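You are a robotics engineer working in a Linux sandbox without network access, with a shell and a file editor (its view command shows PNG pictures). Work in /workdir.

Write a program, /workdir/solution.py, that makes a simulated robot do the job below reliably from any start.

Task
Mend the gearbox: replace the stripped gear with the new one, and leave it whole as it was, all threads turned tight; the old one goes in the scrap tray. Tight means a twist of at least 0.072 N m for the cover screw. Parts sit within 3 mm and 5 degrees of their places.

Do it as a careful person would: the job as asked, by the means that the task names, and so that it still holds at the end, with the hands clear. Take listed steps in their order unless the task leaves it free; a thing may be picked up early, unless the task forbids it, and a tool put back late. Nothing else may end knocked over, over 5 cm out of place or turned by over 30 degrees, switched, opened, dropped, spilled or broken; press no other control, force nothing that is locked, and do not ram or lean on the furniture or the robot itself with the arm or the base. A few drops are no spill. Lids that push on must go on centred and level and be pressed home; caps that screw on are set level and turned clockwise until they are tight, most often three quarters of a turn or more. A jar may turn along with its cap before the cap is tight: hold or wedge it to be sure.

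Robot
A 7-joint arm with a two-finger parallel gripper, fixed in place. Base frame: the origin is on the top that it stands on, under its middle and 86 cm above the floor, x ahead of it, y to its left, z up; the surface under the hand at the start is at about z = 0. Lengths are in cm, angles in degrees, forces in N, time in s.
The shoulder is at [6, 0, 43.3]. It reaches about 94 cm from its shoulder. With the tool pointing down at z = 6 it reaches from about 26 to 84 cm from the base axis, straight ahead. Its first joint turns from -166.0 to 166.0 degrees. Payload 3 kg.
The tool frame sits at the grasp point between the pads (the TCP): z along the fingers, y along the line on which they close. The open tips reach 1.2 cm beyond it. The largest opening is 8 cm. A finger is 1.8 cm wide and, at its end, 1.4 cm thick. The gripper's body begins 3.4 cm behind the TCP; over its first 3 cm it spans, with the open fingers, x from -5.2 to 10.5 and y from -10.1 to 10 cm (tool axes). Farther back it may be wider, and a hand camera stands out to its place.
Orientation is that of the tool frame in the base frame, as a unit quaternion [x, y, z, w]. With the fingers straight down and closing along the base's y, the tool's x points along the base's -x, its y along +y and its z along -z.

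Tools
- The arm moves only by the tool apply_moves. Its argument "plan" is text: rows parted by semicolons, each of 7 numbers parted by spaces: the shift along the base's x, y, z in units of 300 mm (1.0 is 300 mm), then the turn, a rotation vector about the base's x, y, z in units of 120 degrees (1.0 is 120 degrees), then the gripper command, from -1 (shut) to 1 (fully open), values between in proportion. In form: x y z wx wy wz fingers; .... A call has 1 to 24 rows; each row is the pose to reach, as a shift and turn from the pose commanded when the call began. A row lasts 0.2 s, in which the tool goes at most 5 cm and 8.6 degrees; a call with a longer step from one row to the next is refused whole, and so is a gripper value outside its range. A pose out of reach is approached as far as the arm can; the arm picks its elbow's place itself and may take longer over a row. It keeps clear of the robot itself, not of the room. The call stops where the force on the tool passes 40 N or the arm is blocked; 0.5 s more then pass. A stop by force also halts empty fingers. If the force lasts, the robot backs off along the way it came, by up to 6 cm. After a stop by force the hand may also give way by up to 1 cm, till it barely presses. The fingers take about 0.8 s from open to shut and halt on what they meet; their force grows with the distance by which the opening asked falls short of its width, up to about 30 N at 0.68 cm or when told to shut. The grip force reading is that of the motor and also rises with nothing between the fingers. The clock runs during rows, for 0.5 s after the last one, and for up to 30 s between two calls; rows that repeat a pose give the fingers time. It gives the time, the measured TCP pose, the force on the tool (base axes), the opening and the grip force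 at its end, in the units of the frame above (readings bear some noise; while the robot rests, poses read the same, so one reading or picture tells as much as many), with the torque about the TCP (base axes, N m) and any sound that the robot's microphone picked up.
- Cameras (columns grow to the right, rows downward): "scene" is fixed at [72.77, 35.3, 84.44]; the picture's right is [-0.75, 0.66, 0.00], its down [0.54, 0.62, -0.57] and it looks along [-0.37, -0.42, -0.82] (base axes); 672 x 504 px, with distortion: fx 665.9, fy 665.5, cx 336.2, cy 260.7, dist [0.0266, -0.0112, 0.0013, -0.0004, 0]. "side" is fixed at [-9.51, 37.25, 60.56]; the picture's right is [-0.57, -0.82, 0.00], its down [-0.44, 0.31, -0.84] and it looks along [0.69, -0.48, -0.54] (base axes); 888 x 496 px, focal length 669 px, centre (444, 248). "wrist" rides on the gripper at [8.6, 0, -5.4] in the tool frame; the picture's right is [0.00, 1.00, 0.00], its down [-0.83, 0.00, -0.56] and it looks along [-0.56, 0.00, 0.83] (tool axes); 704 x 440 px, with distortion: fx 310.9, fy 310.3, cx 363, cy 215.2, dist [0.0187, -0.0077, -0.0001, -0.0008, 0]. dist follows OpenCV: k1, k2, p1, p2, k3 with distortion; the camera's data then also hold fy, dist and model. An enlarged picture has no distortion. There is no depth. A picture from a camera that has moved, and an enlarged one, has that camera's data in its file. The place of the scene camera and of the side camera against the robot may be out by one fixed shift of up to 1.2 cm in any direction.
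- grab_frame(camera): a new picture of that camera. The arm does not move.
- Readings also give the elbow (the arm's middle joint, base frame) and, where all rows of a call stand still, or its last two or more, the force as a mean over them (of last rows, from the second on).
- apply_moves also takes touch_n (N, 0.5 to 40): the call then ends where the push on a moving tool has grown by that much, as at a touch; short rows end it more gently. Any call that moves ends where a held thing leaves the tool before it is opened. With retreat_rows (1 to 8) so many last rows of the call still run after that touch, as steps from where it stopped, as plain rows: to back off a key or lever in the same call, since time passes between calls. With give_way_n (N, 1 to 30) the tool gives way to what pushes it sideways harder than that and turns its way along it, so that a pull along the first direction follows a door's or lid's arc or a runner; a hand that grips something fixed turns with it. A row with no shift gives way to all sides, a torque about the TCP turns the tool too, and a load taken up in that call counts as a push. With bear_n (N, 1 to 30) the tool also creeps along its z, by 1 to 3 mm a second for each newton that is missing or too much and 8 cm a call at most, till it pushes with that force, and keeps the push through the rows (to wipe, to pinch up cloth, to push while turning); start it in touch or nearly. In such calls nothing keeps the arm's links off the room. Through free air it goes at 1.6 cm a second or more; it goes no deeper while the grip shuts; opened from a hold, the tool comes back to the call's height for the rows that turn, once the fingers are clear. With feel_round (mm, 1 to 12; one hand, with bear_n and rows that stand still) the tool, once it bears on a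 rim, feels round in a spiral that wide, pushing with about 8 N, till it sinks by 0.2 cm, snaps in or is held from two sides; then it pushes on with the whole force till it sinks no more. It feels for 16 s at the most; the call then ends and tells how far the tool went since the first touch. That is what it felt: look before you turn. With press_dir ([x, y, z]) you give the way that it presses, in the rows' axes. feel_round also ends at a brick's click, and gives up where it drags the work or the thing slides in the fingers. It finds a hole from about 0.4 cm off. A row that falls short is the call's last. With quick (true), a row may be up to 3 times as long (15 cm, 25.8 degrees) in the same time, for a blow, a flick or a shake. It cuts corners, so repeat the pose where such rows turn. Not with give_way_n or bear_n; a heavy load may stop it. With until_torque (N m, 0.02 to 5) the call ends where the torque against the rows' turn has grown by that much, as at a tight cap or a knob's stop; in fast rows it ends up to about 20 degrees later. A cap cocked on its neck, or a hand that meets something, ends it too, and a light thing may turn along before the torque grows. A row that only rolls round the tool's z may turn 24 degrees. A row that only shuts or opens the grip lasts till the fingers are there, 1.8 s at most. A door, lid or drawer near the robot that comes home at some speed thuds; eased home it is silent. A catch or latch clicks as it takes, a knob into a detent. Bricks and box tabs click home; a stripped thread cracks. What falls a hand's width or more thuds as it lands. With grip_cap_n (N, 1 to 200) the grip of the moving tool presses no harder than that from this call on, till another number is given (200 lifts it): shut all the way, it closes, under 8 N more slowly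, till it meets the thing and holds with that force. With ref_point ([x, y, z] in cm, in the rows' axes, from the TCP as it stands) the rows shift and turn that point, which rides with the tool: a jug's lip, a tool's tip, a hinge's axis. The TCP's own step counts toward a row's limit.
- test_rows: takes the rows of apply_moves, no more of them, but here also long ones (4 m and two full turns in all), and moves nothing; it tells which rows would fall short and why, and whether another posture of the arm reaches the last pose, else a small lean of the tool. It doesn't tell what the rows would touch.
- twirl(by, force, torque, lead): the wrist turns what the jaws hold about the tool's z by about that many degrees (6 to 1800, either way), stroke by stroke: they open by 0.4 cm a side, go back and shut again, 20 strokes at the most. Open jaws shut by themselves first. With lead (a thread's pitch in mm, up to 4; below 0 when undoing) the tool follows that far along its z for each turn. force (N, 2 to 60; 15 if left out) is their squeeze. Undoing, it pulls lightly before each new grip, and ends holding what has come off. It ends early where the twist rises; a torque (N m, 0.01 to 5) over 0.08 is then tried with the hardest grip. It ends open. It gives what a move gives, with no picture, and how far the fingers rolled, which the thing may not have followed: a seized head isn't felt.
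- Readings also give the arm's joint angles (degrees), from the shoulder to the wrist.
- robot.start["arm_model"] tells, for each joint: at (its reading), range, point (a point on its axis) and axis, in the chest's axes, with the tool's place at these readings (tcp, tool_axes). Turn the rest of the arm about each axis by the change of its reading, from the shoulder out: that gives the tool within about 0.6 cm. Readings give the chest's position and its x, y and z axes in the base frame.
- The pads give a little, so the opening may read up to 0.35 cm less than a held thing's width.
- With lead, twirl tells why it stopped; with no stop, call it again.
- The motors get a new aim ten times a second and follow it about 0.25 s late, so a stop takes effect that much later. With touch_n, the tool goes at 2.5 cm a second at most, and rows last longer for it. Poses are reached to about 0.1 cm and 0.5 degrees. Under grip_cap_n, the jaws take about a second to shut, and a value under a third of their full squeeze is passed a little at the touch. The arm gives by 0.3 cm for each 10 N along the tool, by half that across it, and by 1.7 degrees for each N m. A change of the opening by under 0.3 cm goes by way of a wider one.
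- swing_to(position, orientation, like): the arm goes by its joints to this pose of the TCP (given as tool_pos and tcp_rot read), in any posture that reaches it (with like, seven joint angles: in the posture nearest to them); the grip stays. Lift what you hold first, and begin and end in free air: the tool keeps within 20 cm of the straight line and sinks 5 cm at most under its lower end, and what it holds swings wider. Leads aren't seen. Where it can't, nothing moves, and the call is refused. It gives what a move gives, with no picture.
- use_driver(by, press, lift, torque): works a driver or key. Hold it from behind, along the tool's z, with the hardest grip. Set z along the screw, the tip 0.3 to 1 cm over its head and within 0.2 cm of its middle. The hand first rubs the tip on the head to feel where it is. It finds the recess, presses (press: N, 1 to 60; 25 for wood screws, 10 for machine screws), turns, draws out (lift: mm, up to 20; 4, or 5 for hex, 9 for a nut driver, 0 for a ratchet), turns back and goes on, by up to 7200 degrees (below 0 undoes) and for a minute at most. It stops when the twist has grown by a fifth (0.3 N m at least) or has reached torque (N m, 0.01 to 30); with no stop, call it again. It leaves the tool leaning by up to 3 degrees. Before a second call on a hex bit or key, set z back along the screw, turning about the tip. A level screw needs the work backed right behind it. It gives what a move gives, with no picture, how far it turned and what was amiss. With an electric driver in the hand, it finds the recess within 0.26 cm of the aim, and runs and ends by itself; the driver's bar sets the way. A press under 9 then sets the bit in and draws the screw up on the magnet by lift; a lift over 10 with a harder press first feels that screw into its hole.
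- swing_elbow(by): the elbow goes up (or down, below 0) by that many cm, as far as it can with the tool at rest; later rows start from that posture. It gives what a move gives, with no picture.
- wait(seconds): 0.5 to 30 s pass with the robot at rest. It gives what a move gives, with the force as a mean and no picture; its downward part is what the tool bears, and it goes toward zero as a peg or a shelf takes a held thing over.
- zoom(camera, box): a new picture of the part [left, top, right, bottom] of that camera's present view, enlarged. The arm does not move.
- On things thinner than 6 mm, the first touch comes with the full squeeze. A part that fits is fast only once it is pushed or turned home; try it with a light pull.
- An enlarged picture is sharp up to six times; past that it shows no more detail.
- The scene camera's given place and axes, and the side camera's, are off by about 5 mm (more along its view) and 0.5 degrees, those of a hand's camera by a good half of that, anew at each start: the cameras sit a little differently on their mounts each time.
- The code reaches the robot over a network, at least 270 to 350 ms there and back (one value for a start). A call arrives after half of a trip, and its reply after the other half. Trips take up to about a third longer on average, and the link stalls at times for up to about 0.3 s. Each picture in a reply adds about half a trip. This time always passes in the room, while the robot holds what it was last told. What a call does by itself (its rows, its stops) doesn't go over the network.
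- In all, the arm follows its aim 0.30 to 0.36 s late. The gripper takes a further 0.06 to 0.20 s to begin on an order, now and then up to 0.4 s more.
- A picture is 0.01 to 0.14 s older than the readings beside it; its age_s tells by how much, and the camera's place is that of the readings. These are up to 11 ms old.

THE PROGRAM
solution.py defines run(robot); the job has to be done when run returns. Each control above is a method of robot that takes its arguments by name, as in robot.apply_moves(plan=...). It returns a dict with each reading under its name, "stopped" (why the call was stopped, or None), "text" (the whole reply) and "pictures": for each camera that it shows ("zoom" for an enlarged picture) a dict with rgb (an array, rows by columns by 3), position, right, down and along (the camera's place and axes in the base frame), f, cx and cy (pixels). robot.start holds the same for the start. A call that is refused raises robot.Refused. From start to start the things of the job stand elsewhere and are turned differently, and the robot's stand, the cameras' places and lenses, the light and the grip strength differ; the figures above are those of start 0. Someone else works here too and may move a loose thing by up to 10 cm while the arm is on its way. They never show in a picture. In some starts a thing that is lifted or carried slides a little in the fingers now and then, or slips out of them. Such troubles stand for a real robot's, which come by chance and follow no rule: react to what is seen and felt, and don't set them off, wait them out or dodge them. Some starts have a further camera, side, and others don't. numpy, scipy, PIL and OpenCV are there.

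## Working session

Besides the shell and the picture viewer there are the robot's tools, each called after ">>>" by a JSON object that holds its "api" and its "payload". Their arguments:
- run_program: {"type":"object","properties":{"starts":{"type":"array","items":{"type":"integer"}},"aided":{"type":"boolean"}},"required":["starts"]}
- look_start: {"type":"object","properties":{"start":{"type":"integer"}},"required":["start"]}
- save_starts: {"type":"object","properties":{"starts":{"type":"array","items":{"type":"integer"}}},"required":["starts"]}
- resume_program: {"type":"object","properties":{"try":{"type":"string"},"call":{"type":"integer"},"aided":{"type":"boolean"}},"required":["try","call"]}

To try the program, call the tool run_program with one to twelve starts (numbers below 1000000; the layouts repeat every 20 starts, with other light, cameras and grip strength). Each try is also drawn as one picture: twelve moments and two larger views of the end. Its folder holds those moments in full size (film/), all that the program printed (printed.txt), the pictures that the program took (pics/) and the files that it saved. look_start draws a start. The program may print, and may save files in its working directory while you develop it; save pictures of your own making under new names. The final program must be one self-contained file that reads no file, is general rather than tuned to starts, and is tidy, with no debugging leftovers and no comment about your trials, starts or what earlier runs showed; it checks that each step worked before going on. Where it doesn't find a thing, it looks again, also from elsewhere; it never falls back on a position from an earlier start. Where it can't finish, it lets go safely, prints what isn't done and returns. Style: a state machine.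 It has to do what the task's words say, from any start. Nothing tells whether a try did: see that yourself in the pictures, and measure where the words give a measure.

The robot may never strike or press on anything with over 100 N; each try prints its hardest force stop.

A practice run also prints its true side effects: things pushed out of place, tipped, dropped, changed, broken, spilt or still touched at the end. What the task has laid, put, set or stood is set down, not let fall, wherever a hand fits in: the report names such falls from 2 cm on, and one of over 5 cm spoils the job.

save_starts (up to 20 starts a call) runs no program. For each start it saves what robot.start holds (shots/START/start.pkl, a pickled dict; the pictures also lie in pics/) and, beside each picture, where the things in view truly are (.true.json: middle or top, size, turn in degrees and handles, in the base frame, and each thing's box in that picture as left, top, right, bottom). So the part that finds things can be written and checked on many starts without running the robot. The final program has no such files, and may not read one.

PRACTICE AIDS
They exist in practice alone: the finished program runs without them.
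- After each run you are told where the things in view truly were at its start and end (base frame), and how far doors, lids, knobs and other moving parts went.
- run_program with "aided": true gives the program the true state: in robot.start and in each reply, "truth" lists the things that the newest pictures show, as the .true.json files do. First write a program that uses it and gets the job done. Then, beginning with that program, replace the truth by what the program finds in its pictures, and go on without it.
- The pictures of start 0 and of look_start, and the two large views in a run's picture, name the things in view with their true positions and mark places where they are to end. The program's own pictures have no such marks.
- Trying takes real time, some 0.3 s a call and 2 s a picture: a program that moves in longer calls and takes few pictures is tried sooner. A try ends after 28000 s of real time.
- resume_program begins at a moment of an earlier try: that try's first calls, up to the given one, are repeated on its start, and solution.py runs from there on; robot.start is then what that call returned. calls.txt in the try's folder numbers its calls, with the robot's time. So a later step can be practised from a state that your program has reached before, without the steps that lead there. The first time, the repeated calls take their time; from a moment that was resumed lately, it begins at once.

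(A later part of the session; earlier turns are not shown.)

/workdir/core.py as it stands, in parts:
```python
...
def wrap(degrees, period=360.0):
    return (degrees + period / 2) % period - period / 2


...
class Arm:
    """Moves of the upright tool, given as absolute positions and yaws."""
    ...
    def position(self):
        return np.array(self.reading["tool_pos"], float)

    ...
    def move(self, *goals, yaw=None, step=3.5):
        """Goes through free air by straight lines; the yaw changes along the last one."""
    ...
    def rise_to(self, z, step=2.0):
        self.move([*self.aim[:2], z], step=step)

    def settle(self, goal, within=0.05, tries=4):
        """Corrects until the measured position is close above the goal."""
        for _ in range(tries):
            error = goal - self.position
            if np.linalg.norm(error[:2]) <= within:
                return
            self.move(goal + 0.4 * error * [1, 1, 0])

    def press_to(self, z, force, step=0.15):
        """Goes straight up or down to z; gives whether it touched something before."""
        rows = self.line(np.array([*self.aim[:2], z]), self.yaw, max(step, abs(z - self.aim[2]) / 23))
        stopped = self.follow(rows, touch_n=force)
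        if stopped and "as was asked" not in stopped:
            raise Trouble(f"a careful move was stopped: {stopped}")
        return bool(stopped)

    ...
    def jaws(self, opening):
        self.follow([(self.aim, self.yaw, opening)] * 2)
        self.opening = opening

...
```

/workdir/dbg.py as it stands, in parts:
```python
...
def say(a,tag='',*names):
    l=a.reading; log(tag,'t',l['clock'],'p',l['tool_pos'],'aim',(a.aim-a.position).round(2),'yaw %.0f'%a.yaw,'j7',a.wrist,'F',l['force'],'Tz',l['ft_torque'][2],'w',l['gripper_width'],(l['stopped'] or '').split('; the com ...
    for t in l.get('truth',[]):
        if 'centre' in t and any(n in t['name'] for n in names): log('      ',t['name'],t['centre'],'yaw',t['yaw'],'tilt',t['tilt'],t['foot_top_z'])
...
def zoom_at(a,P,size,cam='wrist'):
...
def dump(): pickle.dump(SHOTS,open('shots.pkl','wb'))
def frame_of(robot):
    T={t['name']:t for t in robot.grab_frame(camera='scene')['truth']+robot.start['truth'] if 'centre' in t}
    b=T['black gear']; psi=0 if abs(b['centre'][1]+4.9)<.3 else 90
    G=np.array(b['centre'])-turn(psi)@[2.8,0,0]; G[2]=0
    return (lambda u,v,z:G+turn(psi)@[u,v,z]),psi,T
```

View /workdir/view/m.png

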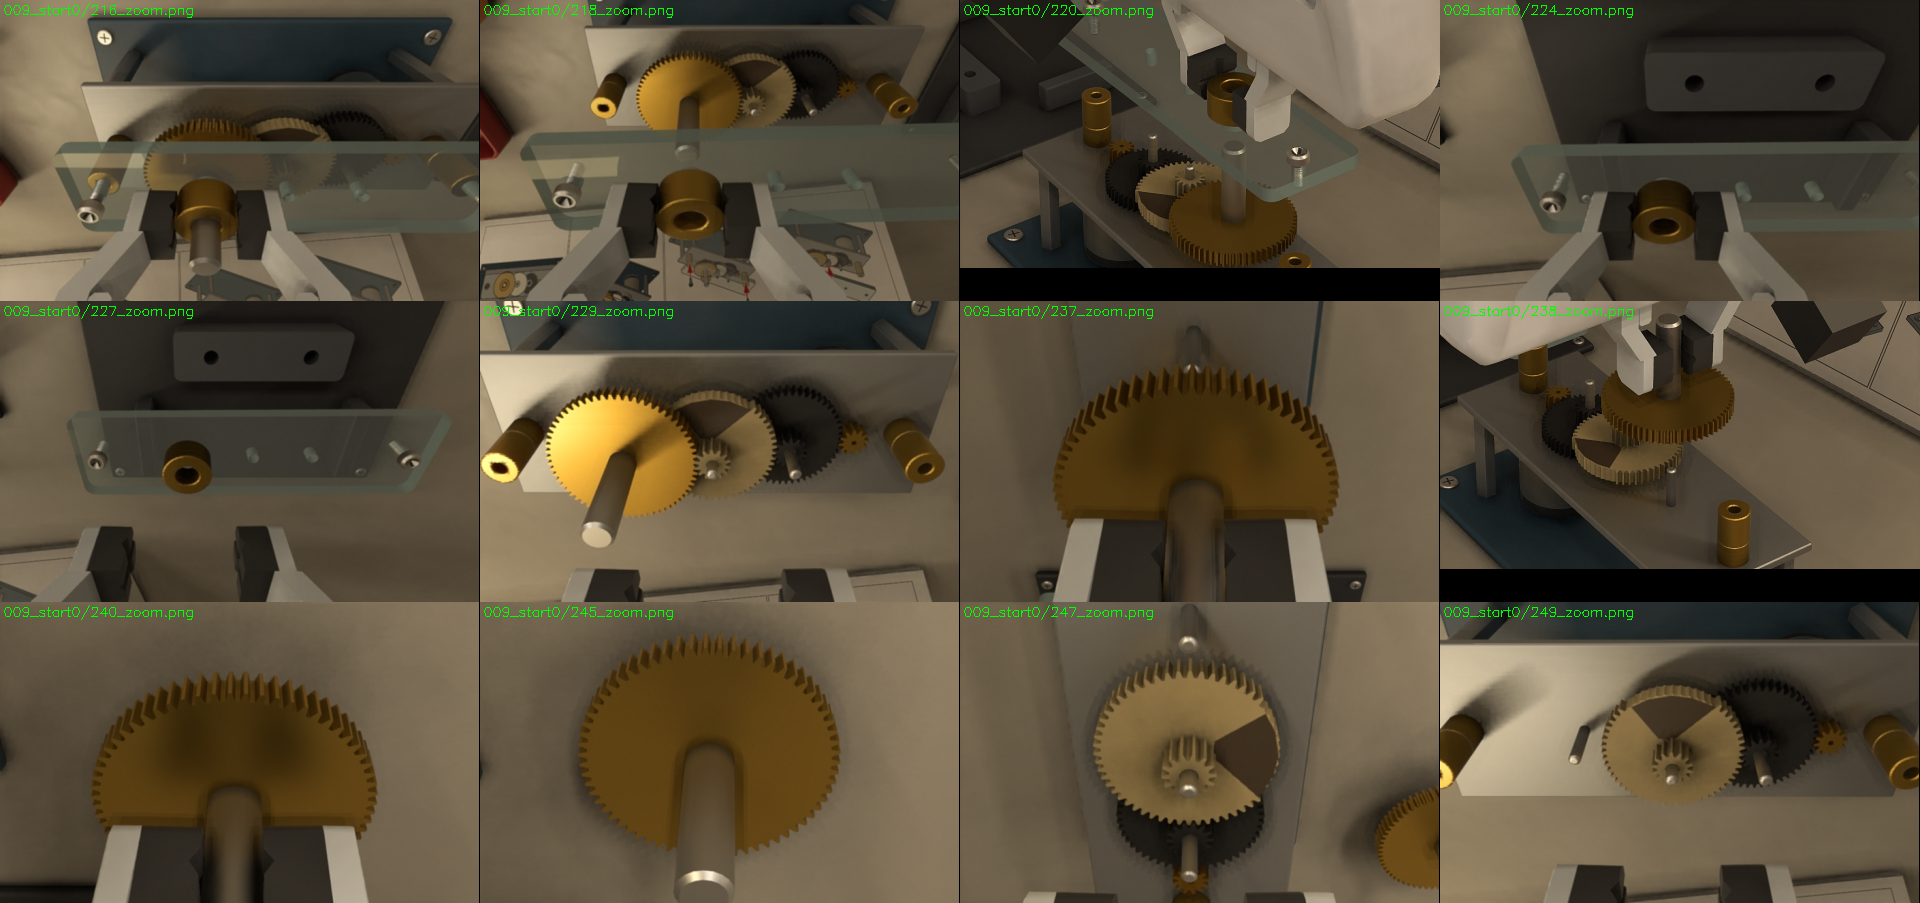

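```bash
cd /workdir && ls && cat core.py
```

```text
core.py
dbg.py
e.py
geo.py
he005.pkl
kin.py
mont.py
pics
runs
shots
solution.py
start0
t1.py
t2.py
view
xlib.py
import cv2
import numpy as np
from scipy.optimize import least_squares
from scipy.spatial.transform import Rotation

UP = np.array([0.0, 0.0, 1.0])
FINGERS_DOWN = np.diag([-1.0, 1.0, -1.0])
WRIST_MIDDLE = -45.0     # middle of joint 7's range
WRIST_SHARE = 0.85       # part of a roll that joint 7 takes
ELBOW_LEAN = 25.0


class Trouble(Exception):
    """A step did not go as planned."""


def turn(degrees):
    return Rotation.from_rotvec(UP * degrees, degrees=True).as_matrix()


def wrap(degrees, period=360.0):
    return (degrees + period / 2) % period - period / 2


def heading(vector):
    return np.degrees(np.arctan2(vector[1], vector[0]))


class Arm:
    """Moves of the upright tool, given as absolute positions and yaws."""

    def __init__(self, robot):
        self.robot = robot
        self.model = robot.start.get("arm_model")
        self.reading = robot.start
        self.opening = robot.start["gripper_width"]
        self.yaw = 0.0
        self.take_measured_aim()

    @property
    def position(self):
        return np.array(self.reading["tool_pos"], float)

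    @property
    def axes(self):
        return Rotation.from_quat(self.reading["tcp_rot"]).as_matrix()

    @property
    def width(self):
        return self.reading["gripper_width"]

    @property
    def wrist(self):
        return self.reading["joint angles"][6]

    def take_measured_aim(self):
        self.aim, self.aim_axes = self.position, self.axes
        self.yaw += wrap(heading(-self.axes[:, 0]) - self.yaw)

    def follow(self, rows, **options):
        """Runs rows of (position, yaw, opening); gives why they stopped, if they did."""
        plan = []
        for position, yaw, opening in rows:
            spin = Rotation.from_matrix(turn(yaw) @ FINGERS_DOWN @ self.aim_axes.T).as_rotvec(degrees=True)
            if abs(spin[2] - (yaw - self.yaw)) > 180:
                spin *= 1 - 360 / np.linalg.norm(spin)
            numbers = [*(position - self.aim) / 30, *spin / 120, np.clip(opening / 4 - 1, -1, 1)]
            plan.append(" ".join(f"{number:.5f}" for number in numbers))
        self.reading = self.robot.apply_moves(plan=";".join(plan), **options)
        stopped = self.reading["stopped"]
        short = any(key.startswith("out of reach") for key in self.reading)
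        goal, yaw, self.opening = rows[-1]
        if stopped and "as was asked" in stopped and abs(yaw - self.yaw) < 1:
            way = (goal - self.aim) / np.linalg.norm(goal - self.aim)
            self.aim = self.aim + way * (way @ (self.position - self.aim))
        elif stopped or short or "bear_n" in options:
            self.yaw = (self.yaw + yaw) / 2
            self.take_measured_aim()
        else:
            self.aim, self.yaw, self.aim_axes = np.array(goal, float), yaw, turn(yaw) @ FINGERS_DOWN
        return "out of reach" if short and not stopped else stopped

    def line(self, goal, yaw, step, start=None):
        start, start_yaw = start or (self.aim, self.yaw)
        count = int(max(1, np.ceil(np.linalg.norm(goal - start) / step), np.ceil(abs(yaw - start_yaw) / 7.5)))
        return [(start + (goal - start) * part, start_yaw + (yaw - start_yaw) * part, self.opening)
                for part in np.arange(1, count + 1) / count]

    def move(self, *goals, yaw=None, step=3.5):
        """Goes through free air by straight lines; the yaw changes along the last one."""
        rows, start = [], (self.aim, self.yaw)
        for index, goal in enumerate(goals, 1):
            end_yaw = yaw if yaw is not None and index == len(goals) else self.yaw
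            rows += self.line(np.array(goal, float), end_yaw, step, start)
            start = rows[-1][:2]
        rows.append(rows[-1])
        for first in range(0, len(rows), 24):
            stopped = self.follow(rows[first:first + 24])
            if stopped:
                raise Trouble(f"a move was stopped: {stopped}")
        if np.linalg.norm(self.reading["force"]) < 2.0:
            self.aim += 0.3 * (self.position - self.aim)

    def rise_to(self, z, step=2.0):
        self.move([*self.aim[:2], z], step=step)

    def settle(self, goal, within=0.05, tries=4):
        """Corrects until the measured position is close above the goal."""
        for _ in range(tries):
            error = goal - self.position
            if np.linalg.norm(error[:2]) <= within:
                return
            self.move(goal + 0.4 * error * [1, 1, 0])

    def press_to(self, z, force, step=0.15):
        """Goes straight up or down to z; gives whether it touched something before."""
        rows = self.line(np.array([*self.aim[:2], z]), self.yaw, max(step, abs(z - self.aim[2]) / 23))
        stopped = self.follow(rows, touch_n=force)
        if stopped and "as was asked" not in stopped:
            raise Trouble(f"a careful move was stopped: {stopped}")
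        return bool(stopped)

    def roll(self, yaw, climb=0.0, **options):
        """Turns about the tool's own axis; gives why it stopped, if it did."""
        count = int(max(1, np.ceil(abs(yaw - self.yaw) / 22)))
        return self.follow([(self.aim + UP * climb * part, self.yaw + (yaw - self.yaw) * part, self.opening)
                            for part in np.arange(1, count + 1) / count], **options)

    def yaw_for_wrist(self, angle):
        return self.yaw + (self.wrist - angle) / WRIST_SHARE

    def easy_yaw(self, yaw):
        """The same direction, by the turn that keeps joint 7 nearest to its middle."""
        middle = self.yaw_for_wrist(WRIST_MIDDLE)
        return middle + wrap(yaw - middle)

    def jaws(self, opening):
        self.follow([(self.aim, self.yaw, opening)] * 2)
        self.opening = opening

    def chain(self, angles):
        """The tool's position and axes and the joints' places at these joint angles."""
        axes, origin, joints = np.eye(3), np.array(self.reading["chest position"], float), []
        for angle, at, point, axis in zip(angles, self.model["at"], self.model["point"], self.model["axis"]):
            joints.append(origin + axes @ point)
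            step = Rotation.from_rotvec((angle - at) * np.array(axis), degrees=True).as_matrix()
            origin = origin + axes @ (point - step @ point)
            axes = axes @ step
        return origin + axes @ self.model["tcp"], axes @ np.array(self.model["tool_axes"]).T, joints

    def elbow_lean(self, angles):
        joints = self.chain(angles)[2]
        reach, elbow = joints[5] - joints[0], joints[3] - joints[0]
        left = np.cross(UP, reach)
        over = np.cross(reach, left)
        return np.degrees(np.arctan2(elbow @ left / np.linalg.norm(left), elbow @ over / np.linalg.norm(over)))

    def take_posture(self, position, yaw):
        """Swings to a pose with the elbow leaning to the left, clear of the singular postures."""
        axes = turn(yaw) @ FINGERS_DOWN

        def misfit(angles):
            at, at_axes, _ = self.chain(angles)
            return np.r_[at - position, 30 * Rotation.from_matrix(at_axes @ axes.T).as_rotvec(),
                         0.1 * (self.elbow_lean(angles) - ELBOW_LEAN)]

        guess = [heading(position - self.reading["chest position"]) + 50, 30, -40, 130, 50, 30, WRIST_MIDDLE]
        angles = least_squares(misfit, guess, bounds=np.array(self.model["range"]).T).x
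        self.reading = self.robot.swing_to(position=[float(x) for x in position], like=angles.tolist(),
                                           orientation=Rotation.from_matrix(axes).as_quat().tolist())
        self.yaw = yaw
        self.take_measured_aim()
```

```bash
cd /workdir && cat dbg.py e.py geo.py t2.py mont.py
```

```text
import pickle
np.set_printoptions(precision=2,suppress=True,linewidth=160)
_log=open('log.txt','w',buffering=1)
def log(*a): _log.write(' '.join(map(str,a))+'\n')
_SKIP=('clock','tool_pos','tcp_rot','force','ft_torque','gripper_width','finger_force','text','truth','pictures','joint angles','elbow','chest position','chest axes','arm_model',"joints allow a turn about the tool's z of",'stops so far')
def say(a,tag='',*names):
    l=a.reading; log(tag,'t',l['clock'],'p',l['tool_pos'],'aim',(a.aim-a.position).round(2),'yaw %.0f'%a.yaw,'j7',a.wrist,'F',l['force'],'Tz',l['ft_torque'][2],'w',l['gripper_width'],(l['stopped'] or '').split('; the comm')[0][-60:],{k:v for k,v in l.items() if not k.startswith('stopped') and k not in _SKIP} or '')
    for t in l.get('truth',[]):
        if 'centre' in t and any(n in t['name'] for n in names): log('      ',t['name'],t['centre'],'yaw',t['yaw'],'tilt',t['tilt'],t['foot_top_z'])
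SHOTS=[]
_c={}
def zoom_at(a,P,size,cam='wrist'):
    if cam not in _c: _c[cam]=(a.robot.grab_frame(camera=cam)['pictures'][cam],a.position,a.axes)
    c,p0,R0=_c[cam]; C=np.array([c['right'],c['down'],c['along']]).T; t=c['position']
    if cam=='wrist': C=a.axes@R0.T@C; t=a.position+a.axes@R0.T@(t-p0)
    q=C.T@(np.array(P)-t); u=c['cx']+c['f']*q[0]/q[2]; v=c['cy']+c['f']*q[1]/q[2]
    H,W=c['rgb'].shape[:2]; hw=min(W/2,max(c['f']*size/q[2]/2,W/12)); hh=hw*H/W
    u=np.clip(u,hw,W-hw); v=np.clip(v,hh,H-hh)
    r=a.robot.zoom(camera=cam,box=[int(u-hw),int(v-hh),int(u+hw),int(v+hh)]); SHOTS.append(r['pictures']['zoom'])
    if 'truth' in r: a.reading['truth']=r['truth']
def dump(): pickle.dump(SHOTS,open('shots.pkl','wb'))
def frame_of(robot):
    T={t['name']:t for t in robot.grab_frame(camera='scene')['truth']+robot.start['truth'] if 'centre' in t}
    b=T['black gear']; psi=0 if abs(b['centre'][1]+4.9)<.3 else 90
    G=np.array(b['centre'])-turn(psi)@[2.8,0,0]; G[2]=0
    return (lambda u,v,z:G+turn(psi)@[u,v,z]),psi,T
def run(robot):
    a=Arm(robot); W,psi,T=frame_of(robot)
    a.rise_to(34); a.move(W(10,0,32),yaw=psi); a.take_posture(W(10,0,24),psi)
    a.jaws(1.7); a.move(W(7.3,0,14))
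    for u in (7.3,-7.3):
        a.move(W(u,0,13.2),W(u,0,10.4)); say(a,'above'); tot=0
        while tot<3200:
            st=a.roll(a.yaw_for_wrist(50)); assert not st
            a.move(W(u,0,10.25)); a.settle(W(u,0,10.25),.1)
            if tot<600: a.press_to(9.6,3); say(a,' touch')
            else: a.move(W(u,0,10.03))
            a.jaws(0); st=a.roll(a.yaw+220,.05+(.05 if tot<600 else 0)); tot+=220; say(a,f'stroke {tot} lean {a.elbow_lean(a.reading["joint angles"]):.0f}')
            if tot>1900:
                z=a.aim[2]; held=a.press_to(z+.45,5,.1); say(a,'pull','cover screw')
                if not held:
                    a.press_to(z-.2,3,.1); say(a,'down'); a.jaws(1.7); a.rise_to(12); zoom_at(a,W(u,0,9),4); say(a,'left','cover screw'); break
            a.jaws(1.7); a.move(W(u,0,10.4))
        a.rise_to(13.2); a.roll(a.easy_yaw(psi))
    a.move(W(-3.12,0,13.2),yaw=a.easy_yaw(psi-90)); a.jaws(3.4); a.settle(W(-3.12,0,13.2)); a.press_to(9.6,3,.3); say(a,'on cover'); a.rise_to(a.aim[2]+.1)
    a.jaws(0); say(a,'bush'); zoom_at(a,W(-2,0,8),20)
    a.press_to(14,15,.2); say(a,'lifted','cover','brass'); zoom_at(a,W(-2,0,11),20); zoom_at(a,W(0,0,10),20,'side')
    a.move(W(19.5,-5.4,14),W(19.5,-5.4,5)); a.press_to(3,4); say(a,'rests','cover'); zoom_at(a,W(20,-5.4,2),20); a.jaws(3.4); a.rise_to(8); say(a,'left','cover'); zoom_at(a,W(22,-5.4,2),24)
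    a.move(W(19.5,-5.4,14),W(0,0,14)); zoom_at(a,W(0,0,7),18); a.move(W(-3.12,0,13.5),yaw=a.easy_yaw(psi)); a.jaws(2.2)
    a.settle(W(-3.12,0,13.2)); a.press_to(10,5,.3); a.jaws(0); say(a,'shaft'); a.press_to(13.5,15,.2); say(a,'lifted','gear'); zoom_at(a,W(-3,0,10),10); zoom_at(a,W(-3,0,9),10,'side')
    a.move(W(8,10,13.5),W(8,10,5.5)); zoom_at(a,W(8,10,2),10); a.press_to(4,4); say(a,'down','brass'); a.jaws(2.2); a.rise_to(8); say(a,'left','brass'); zoom_at(a,W(8,10,2),10)
    a.move(W(8,10,14),W(0,0,13)); zoom_at(a,W(0,0,7),12); a.move(W(0,0,13),yaw=a.easy_yaw(psi-90)); zoom_at(a,W(0,0,7),16); a.move(W(0,0,13),yaw=a.easy_yaw(psi)); say(a,'end','gear')
    dump()
import numpy as np, cv2, pickle
from scipy.spatial.transform import Rotation as Rot
from scipy.optimize import least_squares
np.set_printoptions(precision=3,suppress=True,linewidth=160)
def pose(s,he=np.zeros(6)):
    C=np.array([s['right'],s['down'],s['along']]).T
    return C@Rot.from_rotvec(he[3:]).as_matrix(), s['position']+C@he[:3]
def proj(s,P,he=np.zeros(6)):
    C,t=pose(s,he); q=(np.asarray(P,float)-t)@C
    x,y=q[...,0]/q[...,2],q[...,1]/q[...,2]
    if 'dist' in s:
        k1,k2,p1,p2,k3=s['dist']; r=x*x+y*y; g=1+r*(k1+r*(k2+r*k3))
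        x,y=x*g+2*p1*x*y+p2*(r+2*x*x),y*g+p1*(r+2*y*y)+2*p2*x*y
    return np.stack([s['cx']+s['f']*x,s['cy']+s.get('fy',s['f'])*y],-1)
def ray(s,uv,he=np.zeros(6)):
    C,t=pose(s,he); return t,C@np.array([(uv[0]-s['cx'])/s['f'],(uv[1]-s['cy'])/s['f'],1])
def onz(s,uv,z,he=np.zeros(6)):
    t,d=ray(s,uv,he); return t+d*(z-t[2])/d[2]
def ortho(s,P,half,res,he=np.zeros(6),img=None):
    n=int(half/res); g=np.arange(-n,n+1)*res; X,Y=np.meshgrid(g+P[0],g+P[1])
    uv=proj(s,np.stack([X,Y,X*0+P[2]],-1),he).astype(np.float32)
    return cv2.remap(s['rgb'].astype(np.float32) if img is None else img,uv[...,0],uv[...,1],cv2.INTER_CUBIC,borderMode=cv2.BORDER_REPLICATE)
def ring(s,P,r,pol,search,he=np.zeros(6),res=0.015):
    o=ortho(s,P,r+search+6*res,res,he).mean(2); o=cv2.GaussianBlur(o,(0,0),1.2)
    gx,gy=cv2.Sobel(o,5,1,0),cv2.Sobel(o,5,0,1); m=np.hypot(gx,gy); k=1/(m+np.percentile(m,80)+1); gx*=k; gy*=k
    n=int(r/res)+4; g=np.arange(-n,n+1); X,Y=np.meshgrid(g,g); d=np.hypot(X,Y)+1e-6; w=np.exp(-.5*((d-r/res)/1.2)**2); w/=w.sum()
    c=-(cv2.matchTemplate(gx,(w*X/d).astype('f'),cv2.TM_CCORR)+cv2.matchTemplate(gy,(w*Y/d).astype('f'),cv2.TM_CCORR))*pol
    j,i=np.unravel_index(c[1:-1,1:-1].argmax(),c[1:-1,1:-1].shape); j+=1;i+=1
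    f=lambda a,b,c:0.5*(a-c)/(a-2*b+c)
    x=i+f(*c[j,i-1:i+2])-(c.shape[1]-1)/2; y=j+f(*c[j-1:j+2,i])-(c.shape[0]-1)/2
    return np.array(P)+[x*res,y*res,0],c[j,i]
def tri(obs,he=np.zeros(6)):
    A=0;b=0
    for s,uv in obs:
        t,d=ray(s,uv,he); d/=np.linalg.norm(d); M=np.eye(3)-np.outer(d,d); A=A+M; b=b+M@t
    return np.linalg.solve(A,b)
from geo import *
runs={0:([50.9,-4.9],0),5:([35.9,-4.9],0),7:([4.9,55.9],90),12:([55.9,-4.9],0)}
F={'m1':([15.5,-8.2,.5],.29,1),'m2':([15.5,7.9,.5],.29,1),'m3':([29.6,-8.2,.5],.29,1),'m4':([29.6,7.9,.5],.29,1),'h1':([20.55,-.95,1.8],.28,-1),'h2':([24.6,-.95,1.8],.28,-1),'bore':([18.95,4.5,2.6],.2,-1),
'b1':([-9.3,-3.55,.5],.37,1),'b2':([9.3,-3.55,.5],.37,1),'b3':([-9.3,3.55,.5],.37,1),'b4':([9.3,3.55,.5],.37,1),'shaft':([-3.1,0,11.2],.42,1),'gear':([18.95,4.5,1.45],2.13,1),'bush':([-3.1,0,9.8],1.08,1)}
names=list(F)
SH={k:[s for s in pickle.load(open(f'runs/005_start{k}/shots.pkl','rb')) if 'dist' not in s] for k in runs}
def W(k,p):
    g,a=runs[k]; return Rot.from_euler('z',a,degrees=True).apply(p)+[*g,0]
he={k:np.zeros(6) for k in runs}; P=np.array([F[n][0] for n in names],float)
for it,search in enumerate((.7,.3,.1)):
    obs=[]
    for k in runs:
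        for i,s in enumerate(SH[k]):
            for j,n in enumerate(names):
                p=W(k,P[j]); uv=proj(s,p,he[k])
                if not(15<uv[0]<690 and 15<uv[1]<425): continue
                q,sc=ring(s,p,F[n][1],F[n][2],search,he[k])
                if sc>0.35: obs.append((k,i,j,proj(s,q,he[k]),sc))
    def res(x):
        H=dict(zip(runs,x[:24].reshape(4,6))); Q=x[24:].reshape(-1,3)
        return np.concatenate([proj(SH[k][i],W(k,Q[j]),H[k])-uv for k,i,j,uv,sc in obs]+[(Q-P).ravel()*.1])
    r=least_squares(res,np.r_[np.concatenate(list(he.values())),P.ravel()],loss='cauchy',f_scale=[2,1,.5][it])
    he=dict(zip(runs,r.x[:24].reshape(4,6))); P=r.x[24:].reshape(-1,3); e=np.linalg.norm(r.fun[:2*len(obs)].reshape(-1,2),axis=1)
    print(it,len(obs),np.median(e))
for k in runs: print(k,he[k][:3],np.degrees(he[k][3:]))
for j,n in enumerate(names):
    m=[o[2]==j for o in obs]; print(n,P[j],sum(m),np.median(e[m]).round(2),(e[m]>1.5).sum(),np.mean([o[4] for o in obs if o[2]==j]).round(2))
for k in runs: print(k,[np.median([x for o,x in zip(obs,e) if o[0]==k and o[1]==i] or [0]).round(2).item() for i in range(11)])
pickle.dump(he,open('he005.pkl','wb'))
print()
obs=[o for o in obs if names[o[2]] not in('shaft','gear')]
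def WW(k,j,Q,D):
    d=D[0 if j<7 else 1]; c=np.array([22.6,0,0]) if j<7 else np.zeros(3)
    return W(k,Rot.from_rotvec(d[3:]).apply(Q[j]-c)+c+d[:3])
def res(x):
    H=dict(zip(runs,x[:24].reshape(4,6))); D=dict(zip(runs,x[24:72].reshape(4,2,6))); Q=x[72:].reshape(-1,3)
    return np.concatenate([proj(SH[k][i],WW(k,j,Q,D[k]),H[k])-uv for k,i,j,uv,sc in obs]+[(Q-P).ravel()*.1,(x[24:72].reshape(-1,6)*[1,1,1,30,30,30]).ravel()])
r=least_squares(res,np.r_[np.concatenate(list(he.values())),np.zeros(48),P.ravel()],loss='cauchy',f_scale=.4)
e=np.linalg.norm(r.fun[:2*len(obs)].reshape(-1,2),axis=1)
for n,k in enumerate(runs):
    print(k,r.x[6*n:6*n+6]*[1,1,1,57.3,57.3,57.3]); print(r.x[24+12*n:36+12*n].reshape(2,6)*[1,1,1,57.3,57.3,57.3])
    print(k,[np.median([x for o,x in zip(obs,e) if o[0]==k and o[1]==i] or [0]).round(2).item() for i in range(11)])
for n,p in zip(names,r.x[72:].reshape(-1,3)): print(n,p)
import sys,cv2,numpy as np
def mont(files,out,cols=3,w=672,h=None):
    ims=[cv2.imread(f) if isinstance(f,str) else f for f in files]
    if h is None: h=int(max(im.shape[0]*w/im.shape[1] for im in ims))
    o=[]
    for f,im in zip(files,ims):
        s=min(w/im.shape[1],h/im.shape[0]); im=cv2.resize(im,None,fx=s,fy=s,interpolation=cv2.INTER_AREA if s<1 else cv2.INTER_CUBIC)
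        t=np.zeros((h,w,3),np.uint8); t[:im.shape[0],:im.shape[1]]=im[:h,:w]
        if isinstance(f,str): cv2.putText(t,'/'.join(f.split('/')[-3::2])[-32:],(3,14),0,0.45,(0,255,0),1)
        o.append(t)
    while len(o)%cols: o.append(o[0]*0)
    cv2.imwrite(out,np.vstack([np.hstack(o[i:i+cols]) for i in range(0,len(o),cols)]))
if __name__=='__main__':
    mont(sys.argv[3:],'/workdir/view/m.png',int(sys.argv[1]),int(sys.argv[2]))
```

View /workdir/start0/pics/000_scene.png

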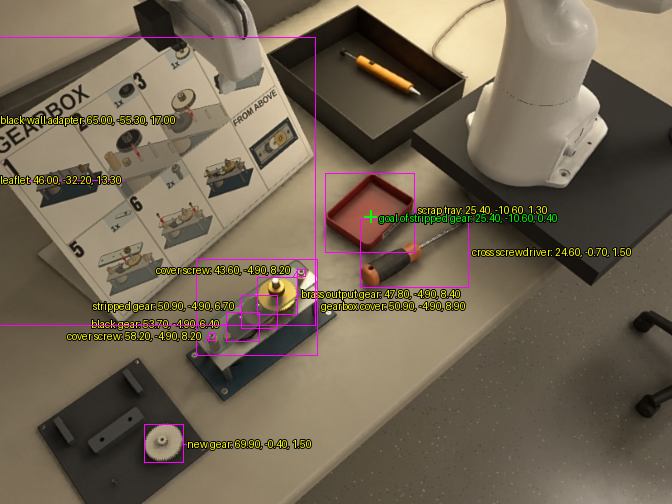

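```bash
cd /workdir && ls runs runs/009_start0 runs/009_start0/pics && cat shots/0/pics/*scene*.true.json | head -c 6000; tail -30 runs/009_start0/log.txt
```

```text
runs:
002_start0
003_start0
004_start0
005_start0
005_start12
005_start5
005_start7
006_start0
007_start12
007_start5
007_start7
008_start0
008_start5
008_start7
009_start0
009_start5
009_start7

runs/009_start0:
calls.txt
film
film.png
log.txt
pics
printed.txt
shots.pkl
solution.py

runs/009_start0/pics:
000_scene.json
000_scene.png
000_side.json
000_side.png
000_wrist.json
000_wrist.png
001_scene.json
001_scene.png
111_wrist.json
111_wrist.png
112_zoom.json
112_zoom.png
203_zoom.json
203_zoom.png
216_zoom.json
216_zoom.png
218_zoom.json
218_zoom.png
219_side.json
219_side.png
220_zoom.json
220_zoom.png
224_zoom.json
224_zoom.png
227_zoom.json
227_zoom.png
229_zoom.json
229_zoom.png
237_zoom.json
237_zoom.png
238_zoom.json
238_zoom.png
240_zoom.json
240_zoom.png
245_zoom.json
245_zoom.png
247_zoom.json
247_zoom.png
249_zoom.json
249_zoom.png
{"time_s": 0.0, "things": [{"name": "black gear", "centre": [53.7, -4.9, 6.4], "size": [3.9, 3.9, 1.5], "yaw": 180.0, "tilt": 0, "foot_top_z": [5.6, 7.1], "box": [226, 312, 259, 341]}, {"name": "new gear", "centre": [69.9, -0.4, 1.5], "size": [4.4, 4.4, 2.2], "yaw": 180.0, "tilt": 0, "foot_top_z": [0.4, 2.6], "box": [144, 424, 183, 462]}, {"name": "brass output gear", "centre": [47.8, -4.9, 8.4], "size": [5.0, 5.0, 5.6], "yaw": 180.0, "tilt": 0, "foot_top_z": [5.6, 11.2], "box": [257, 277, 297, 314]}, {"name": "gearbox cover", "centre": [50.9, -4.9, 8.9], "size": [16.8, 4.6, 1.8], "yaw": 180.0, "tilt": 0, "foot_top_z": [8.0, 9.8], "box": [196, 259, 317, 355]}, {"name": "cover screw", "centre": [58.2, -4.9, 8.2], "size": [0.9, 0.9, 1.6], "yaw": -180.0, "tilt": 0, "foot_top_z":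 [7.4, 9.0], "box": [208, 333, 215, 340]}, {"name": "cover screw", "centre": [43.6, -4.9, 8.2], "size": [0.9, 0.9, 1.6], "yaw": -180.0, "tilt": 0, "foot_top_z": [7.4, 9.0], "box": [297, 269, 305, 276]}, {"name": "stripped gear", "centre": [50.9, -4.9, 6.7], "size": [4.4, 4.4, 2.2], "yaw": 180.0, "tilt": 0, "foot_top_z": [5.6, 7.8], "box": [241, 295, 277, 328]}, {"name": "scrap tray", "top": [25.4, -10.6, 0.4], "size": [10.8, 7.8], "yaw": -172.0}, {"name": "leaflet", "centre": [46.0, -32.2, 13.3], "size": [42.0, 19.3, 26.5], "yaw": -171.0, "tilt": 0, "foot_top_z": [0.0, 26.5], "box": [-13, 37, 315, 325]}, {"name": "scrap tray", "centre": [25.4, -10.6, 1.3], "size": [12.0, 9.0, 2.5], "yaw": -172.0, "tilt": 0, "foot_top_z": [0.0, 2.5], "box": [325, 173, 414, 252]}, {"name": "cross screwdriver", "centre": [24.6, -0.7, 1.5], "size": [20.4, 3.4, 3.1], "yaw": 175.0, "tilt": 0, "foot_top_z": [0.0, 3.1], "handles": [[30.2, -1.3, 1.5]], "box": [360, 219, 468, 287]}, {"name": "black wall adapter", "centre": [65.0, -55.3, 17.0], "size": [6.0, 10.0, 4.5], "yaw": 180.0, "tilt": 90, "foot_top_z": [12.0, 22.0], "box": [-13, 104, -3, 131]}]}lifted t 355.5 p [47.97, -4.96, 14.09] aim [-0.16  0.05 -0.09] yaw -90 j7 32.2 F [1.0, 0.7, -1.7] Tz -0.01 w 2.15  
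       brass output gear [47.8, -4.9, 8.4] yaw -180.0 tilt 0 [5.6, 11.2]
       gearbox cover [51.0, -5.0, 12.9] yaw -180.0 tilt 2 [11.8, 14.1]
       cover screw [58.2, -4.9, 12.0] yaw -150.0 tilt 2 [11.2, 12.8]
       cover screw [43.7, -4.9, 12.4] yaw -146.0 tilt 2 [11.6, 13.3]
rests t 363.8 p [70.51, -10.37, 3.76] aim [-0.1   0.05  0.  ] yaw -90 j7 45.3 F [-0.5, -0.3, -0.1] Tz -0.01 w 2.15 ow 12: the force on the tool changed by as much as was asked 
       gearbox cover [73.6, -10.4, 2.7] yaw -180.0 tilt 0 [1.8, 3.6]
       cover screw [80.8, -10.3, 2.0] yaw -150.0 tilt 0 [1.2, 2.8]
       cover screw [66.3, -10.3, 2.0] yaw -146.0 tilt 0 [1.2, 2.8]
left t 367.8 p [70.49, -10.25, 8.12] aim [-0.06 -0.05 -0.08] yaw -90 j7 46.1 F [-0.3, 0.3, 0.5] Tz 0.0 w 3.45  
       gearbox cover [73.6, -10.4, 2.7] yaw -180.0 tilt 0 [1.8, 3.6]
       cover screw [80.8, -10.3, 2.0] yaw -150.0 tilt 0 [1.2, 2.8]
       cover screw [66.3, -10.3, 2.0] yaw -146.0 tilt 0 [1.2, 2.8]
shaft t 383.8 p [47.68, -4.86, 9.98] aim [ 0.08 -0.02  0.02] yaw 0 j7 -60.6 F [0.5, -0.3, 0.0] Tz 0.05 w 0.94  {'mean force': [0.17, -0.31, 0.14]}
lifted t 388.4 p [47.76, -4.73, 13.39] aim [ 0.   -0.15  0.11] yaw 0 j7 -56.0 F [-0.1, 0.8, -1.6] Tz 0.01 w 0.94  
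       black gear [53.7, -4.9, 6.4] yaw 180.0 tilt 0 [5.6, 7.1]
       new gear [69.9, -0.4, 1.5] yaw 180.0 tilt 0 [0.4, 2.6]
       brass output gear [47.9, -4.7, 11.8] yaw -180.0 tilt 0 [9.0, 14.6]
       gearbox cover [73.6, -10.4, 2.7] yaw -180.0 tilt 0 [1.8, 3.6]
       stripped gear [50.9, -4.9, 6.7] yaw 180.0 tilt 0 [5.6, 7.8]
down t 395.9 p [58.96, 5.12, 4.42] aim [-0.07  0.02  0.  ] yaw 0 j7 -40.4 F [0.0, 0.5, -1.5] Tz -0.01 w 0.94 ow 10: the force on the tool changed by as much as was asked 
       brass output gear [59.1, 5.1, 2.8] yaw -180.0 tilt 1 [0.0, 5.7]
left t 399.3 p [58.82, 5.23, 8.16] aim [ 0.05 -0.06 -0.11] yaw 0 j7 -38.4 F [-0.3, 0.4, -0.1] Tz -0.01 w 2.16  
       brass output gear [59.0, 5.1, 2.8] yaw -180.0 tilt 0 [0.0, 5.6]
end t 411.0 p [50.95, -4.85, 13.05] aim [-0.03 -0.04 -0.04] yaw 0 j7 -53.5 F [0.9, 0.1, -0.4] Tz 0.01 w 2.16  
       black gear [53.7, -4.9, 6.4] yaw 180.0 tilt 0 [5.6, 7.1]
       new gear [69.9, -0.4, 1.5] yaw 180.0 tilt 0 [0.4, 2.6]
       brass output gear [59.0, 5.1, 2.8] yaw -180.0 tilt 0 [0.0, 5.6]
       gearbox cover [73.6, -10.4, 2.7] yaw -180.0 tilt 0 [1.8, 3.6]
       stripped gear [50.9, -4.9, 6.7] yaw 180.0 tilt 0 [5.6, 7.8]
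```

```bash
cd /workdir && python3 mont.py 2 704 runs/009_start0/pics/{245,247,249,229}_zoom.png && tail -5 runs/009_start0/calls.txt && tail -3 runs/009_start7/calls.txt
```

```text
206 402.4 s apply_moves
207 402.8 s zoom
208 406.6 s apply_moves
209 407.0 s zoom
210 411.0 s apply_moves
200 401.1 s apply_moves
201 401.5 s zoom
202 405.3 s apply_moves
```

View /workdir/view/m.png

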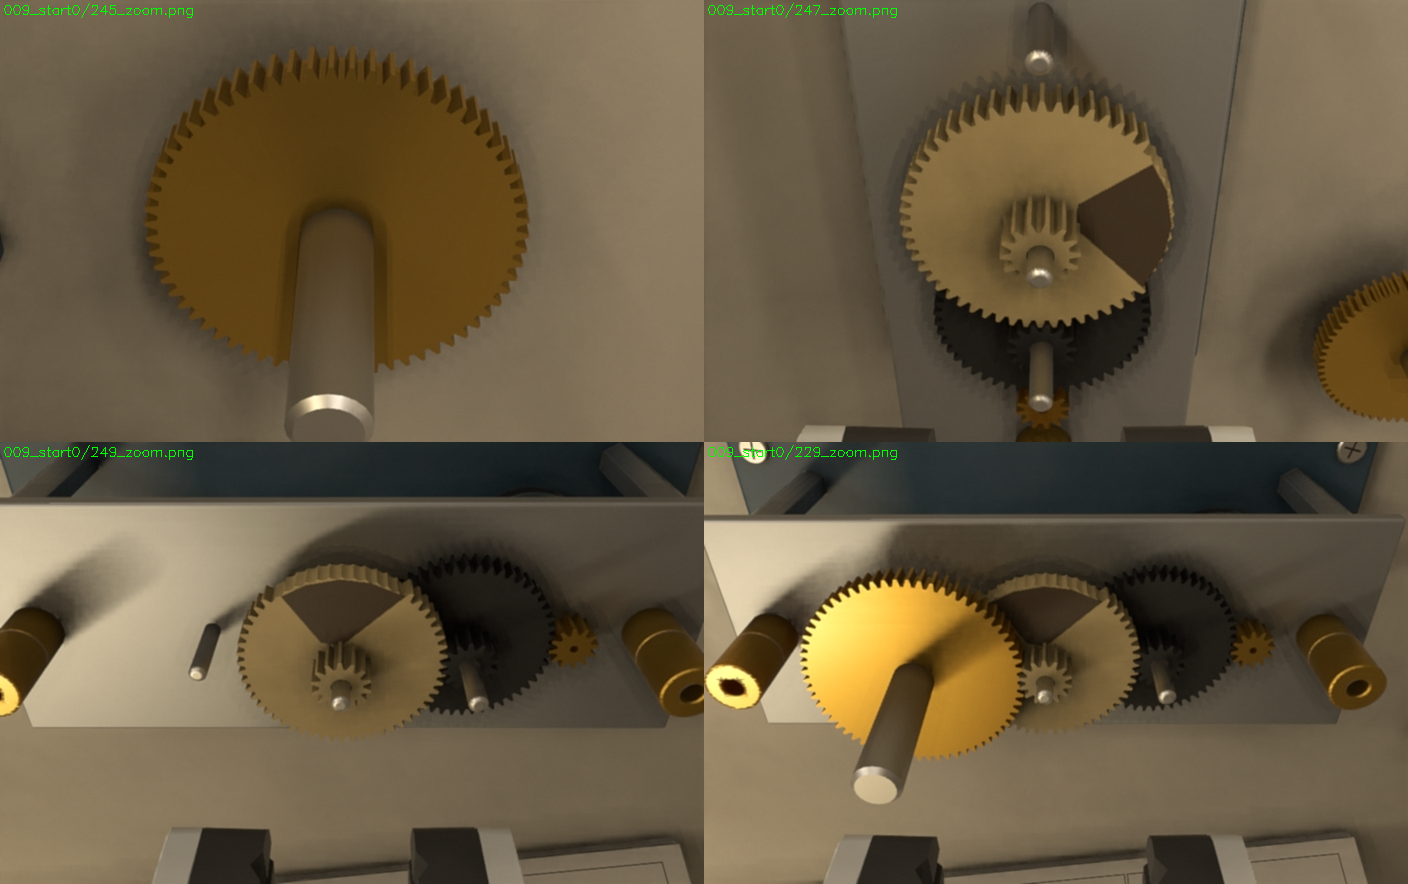

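```bash
cd /workdir && cat > e.py <<'EOF'
def run(robot):
    a=Arm(robot); W,psi,T=frame_of(robot); a.yaw=psi+wrap(a.yaw-psi)
    a.jaws(2.2); a.move(W(0,0,10)); a.settle(W(0,0,10)); t=a.press_to(7.6,3); say(a,f'touch {t}','stripped'); z0=a.position[2]
    a.rise_to(a.aim[2]+.1); a.jaws(0); say(a,'pinion','stripped'); zoom_at(a,W(0,0,7),8)
    t=a.press_to(11.5,10,.15); say(a,f'lifted {t}'); zoom_at(a,W(0,0,10),8); say(a,'','gear')
    tray=np.array(T['scrap tray']['centre']); 
    a.rise_to(14); a.move([*tray[:2],14]); a.move([*tray[:2],5]); t=a.press_to(2,3); say(a,f'tray {t}'); zoom_at(a,[*tray[:2],1],14); say(a,'','gear'); a.jaws(2.2); a.rise_to(14); zoom_at(a,[*tray[:2],1],14); say(a,'left','gear','tray')
    a.move(W(19,4.5,14)); a.move(W(19,4.5,5)); a.settle(W(19,4.5,5)); zoom_at(a,W(19,4.5,2),8); t=a.press_to(2.4,3); say(a,f'touch {t}','new'); a.rise_to(a.aim[2]+.1); a.jaws(0); say(a,'pinion','new'); zoom_at(a,W(19,4.5,2),8)
    t=a.press_to(6,10,.15); say(a,f'lifted {t}'); zoom_at(a,W(19,4.5,5),8); say(a,'','new')
    a.move(W(19,4.5,13),W(0,0,13),W(0,0,11.6)); a.settle(W(0,0,11.6),.03); zoom_at(a,W(0,0,9),8); say(a,'over','new'); 
    t=a.press_to(z0-.2,3,.1); say(a,f'down {t}'); zoom_at(a,W(0,0,8),8); say(a,'','gear')
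    dump()
EOF
cat core.py dbg.py e.py > solution.py
```

```text
(no output)
```

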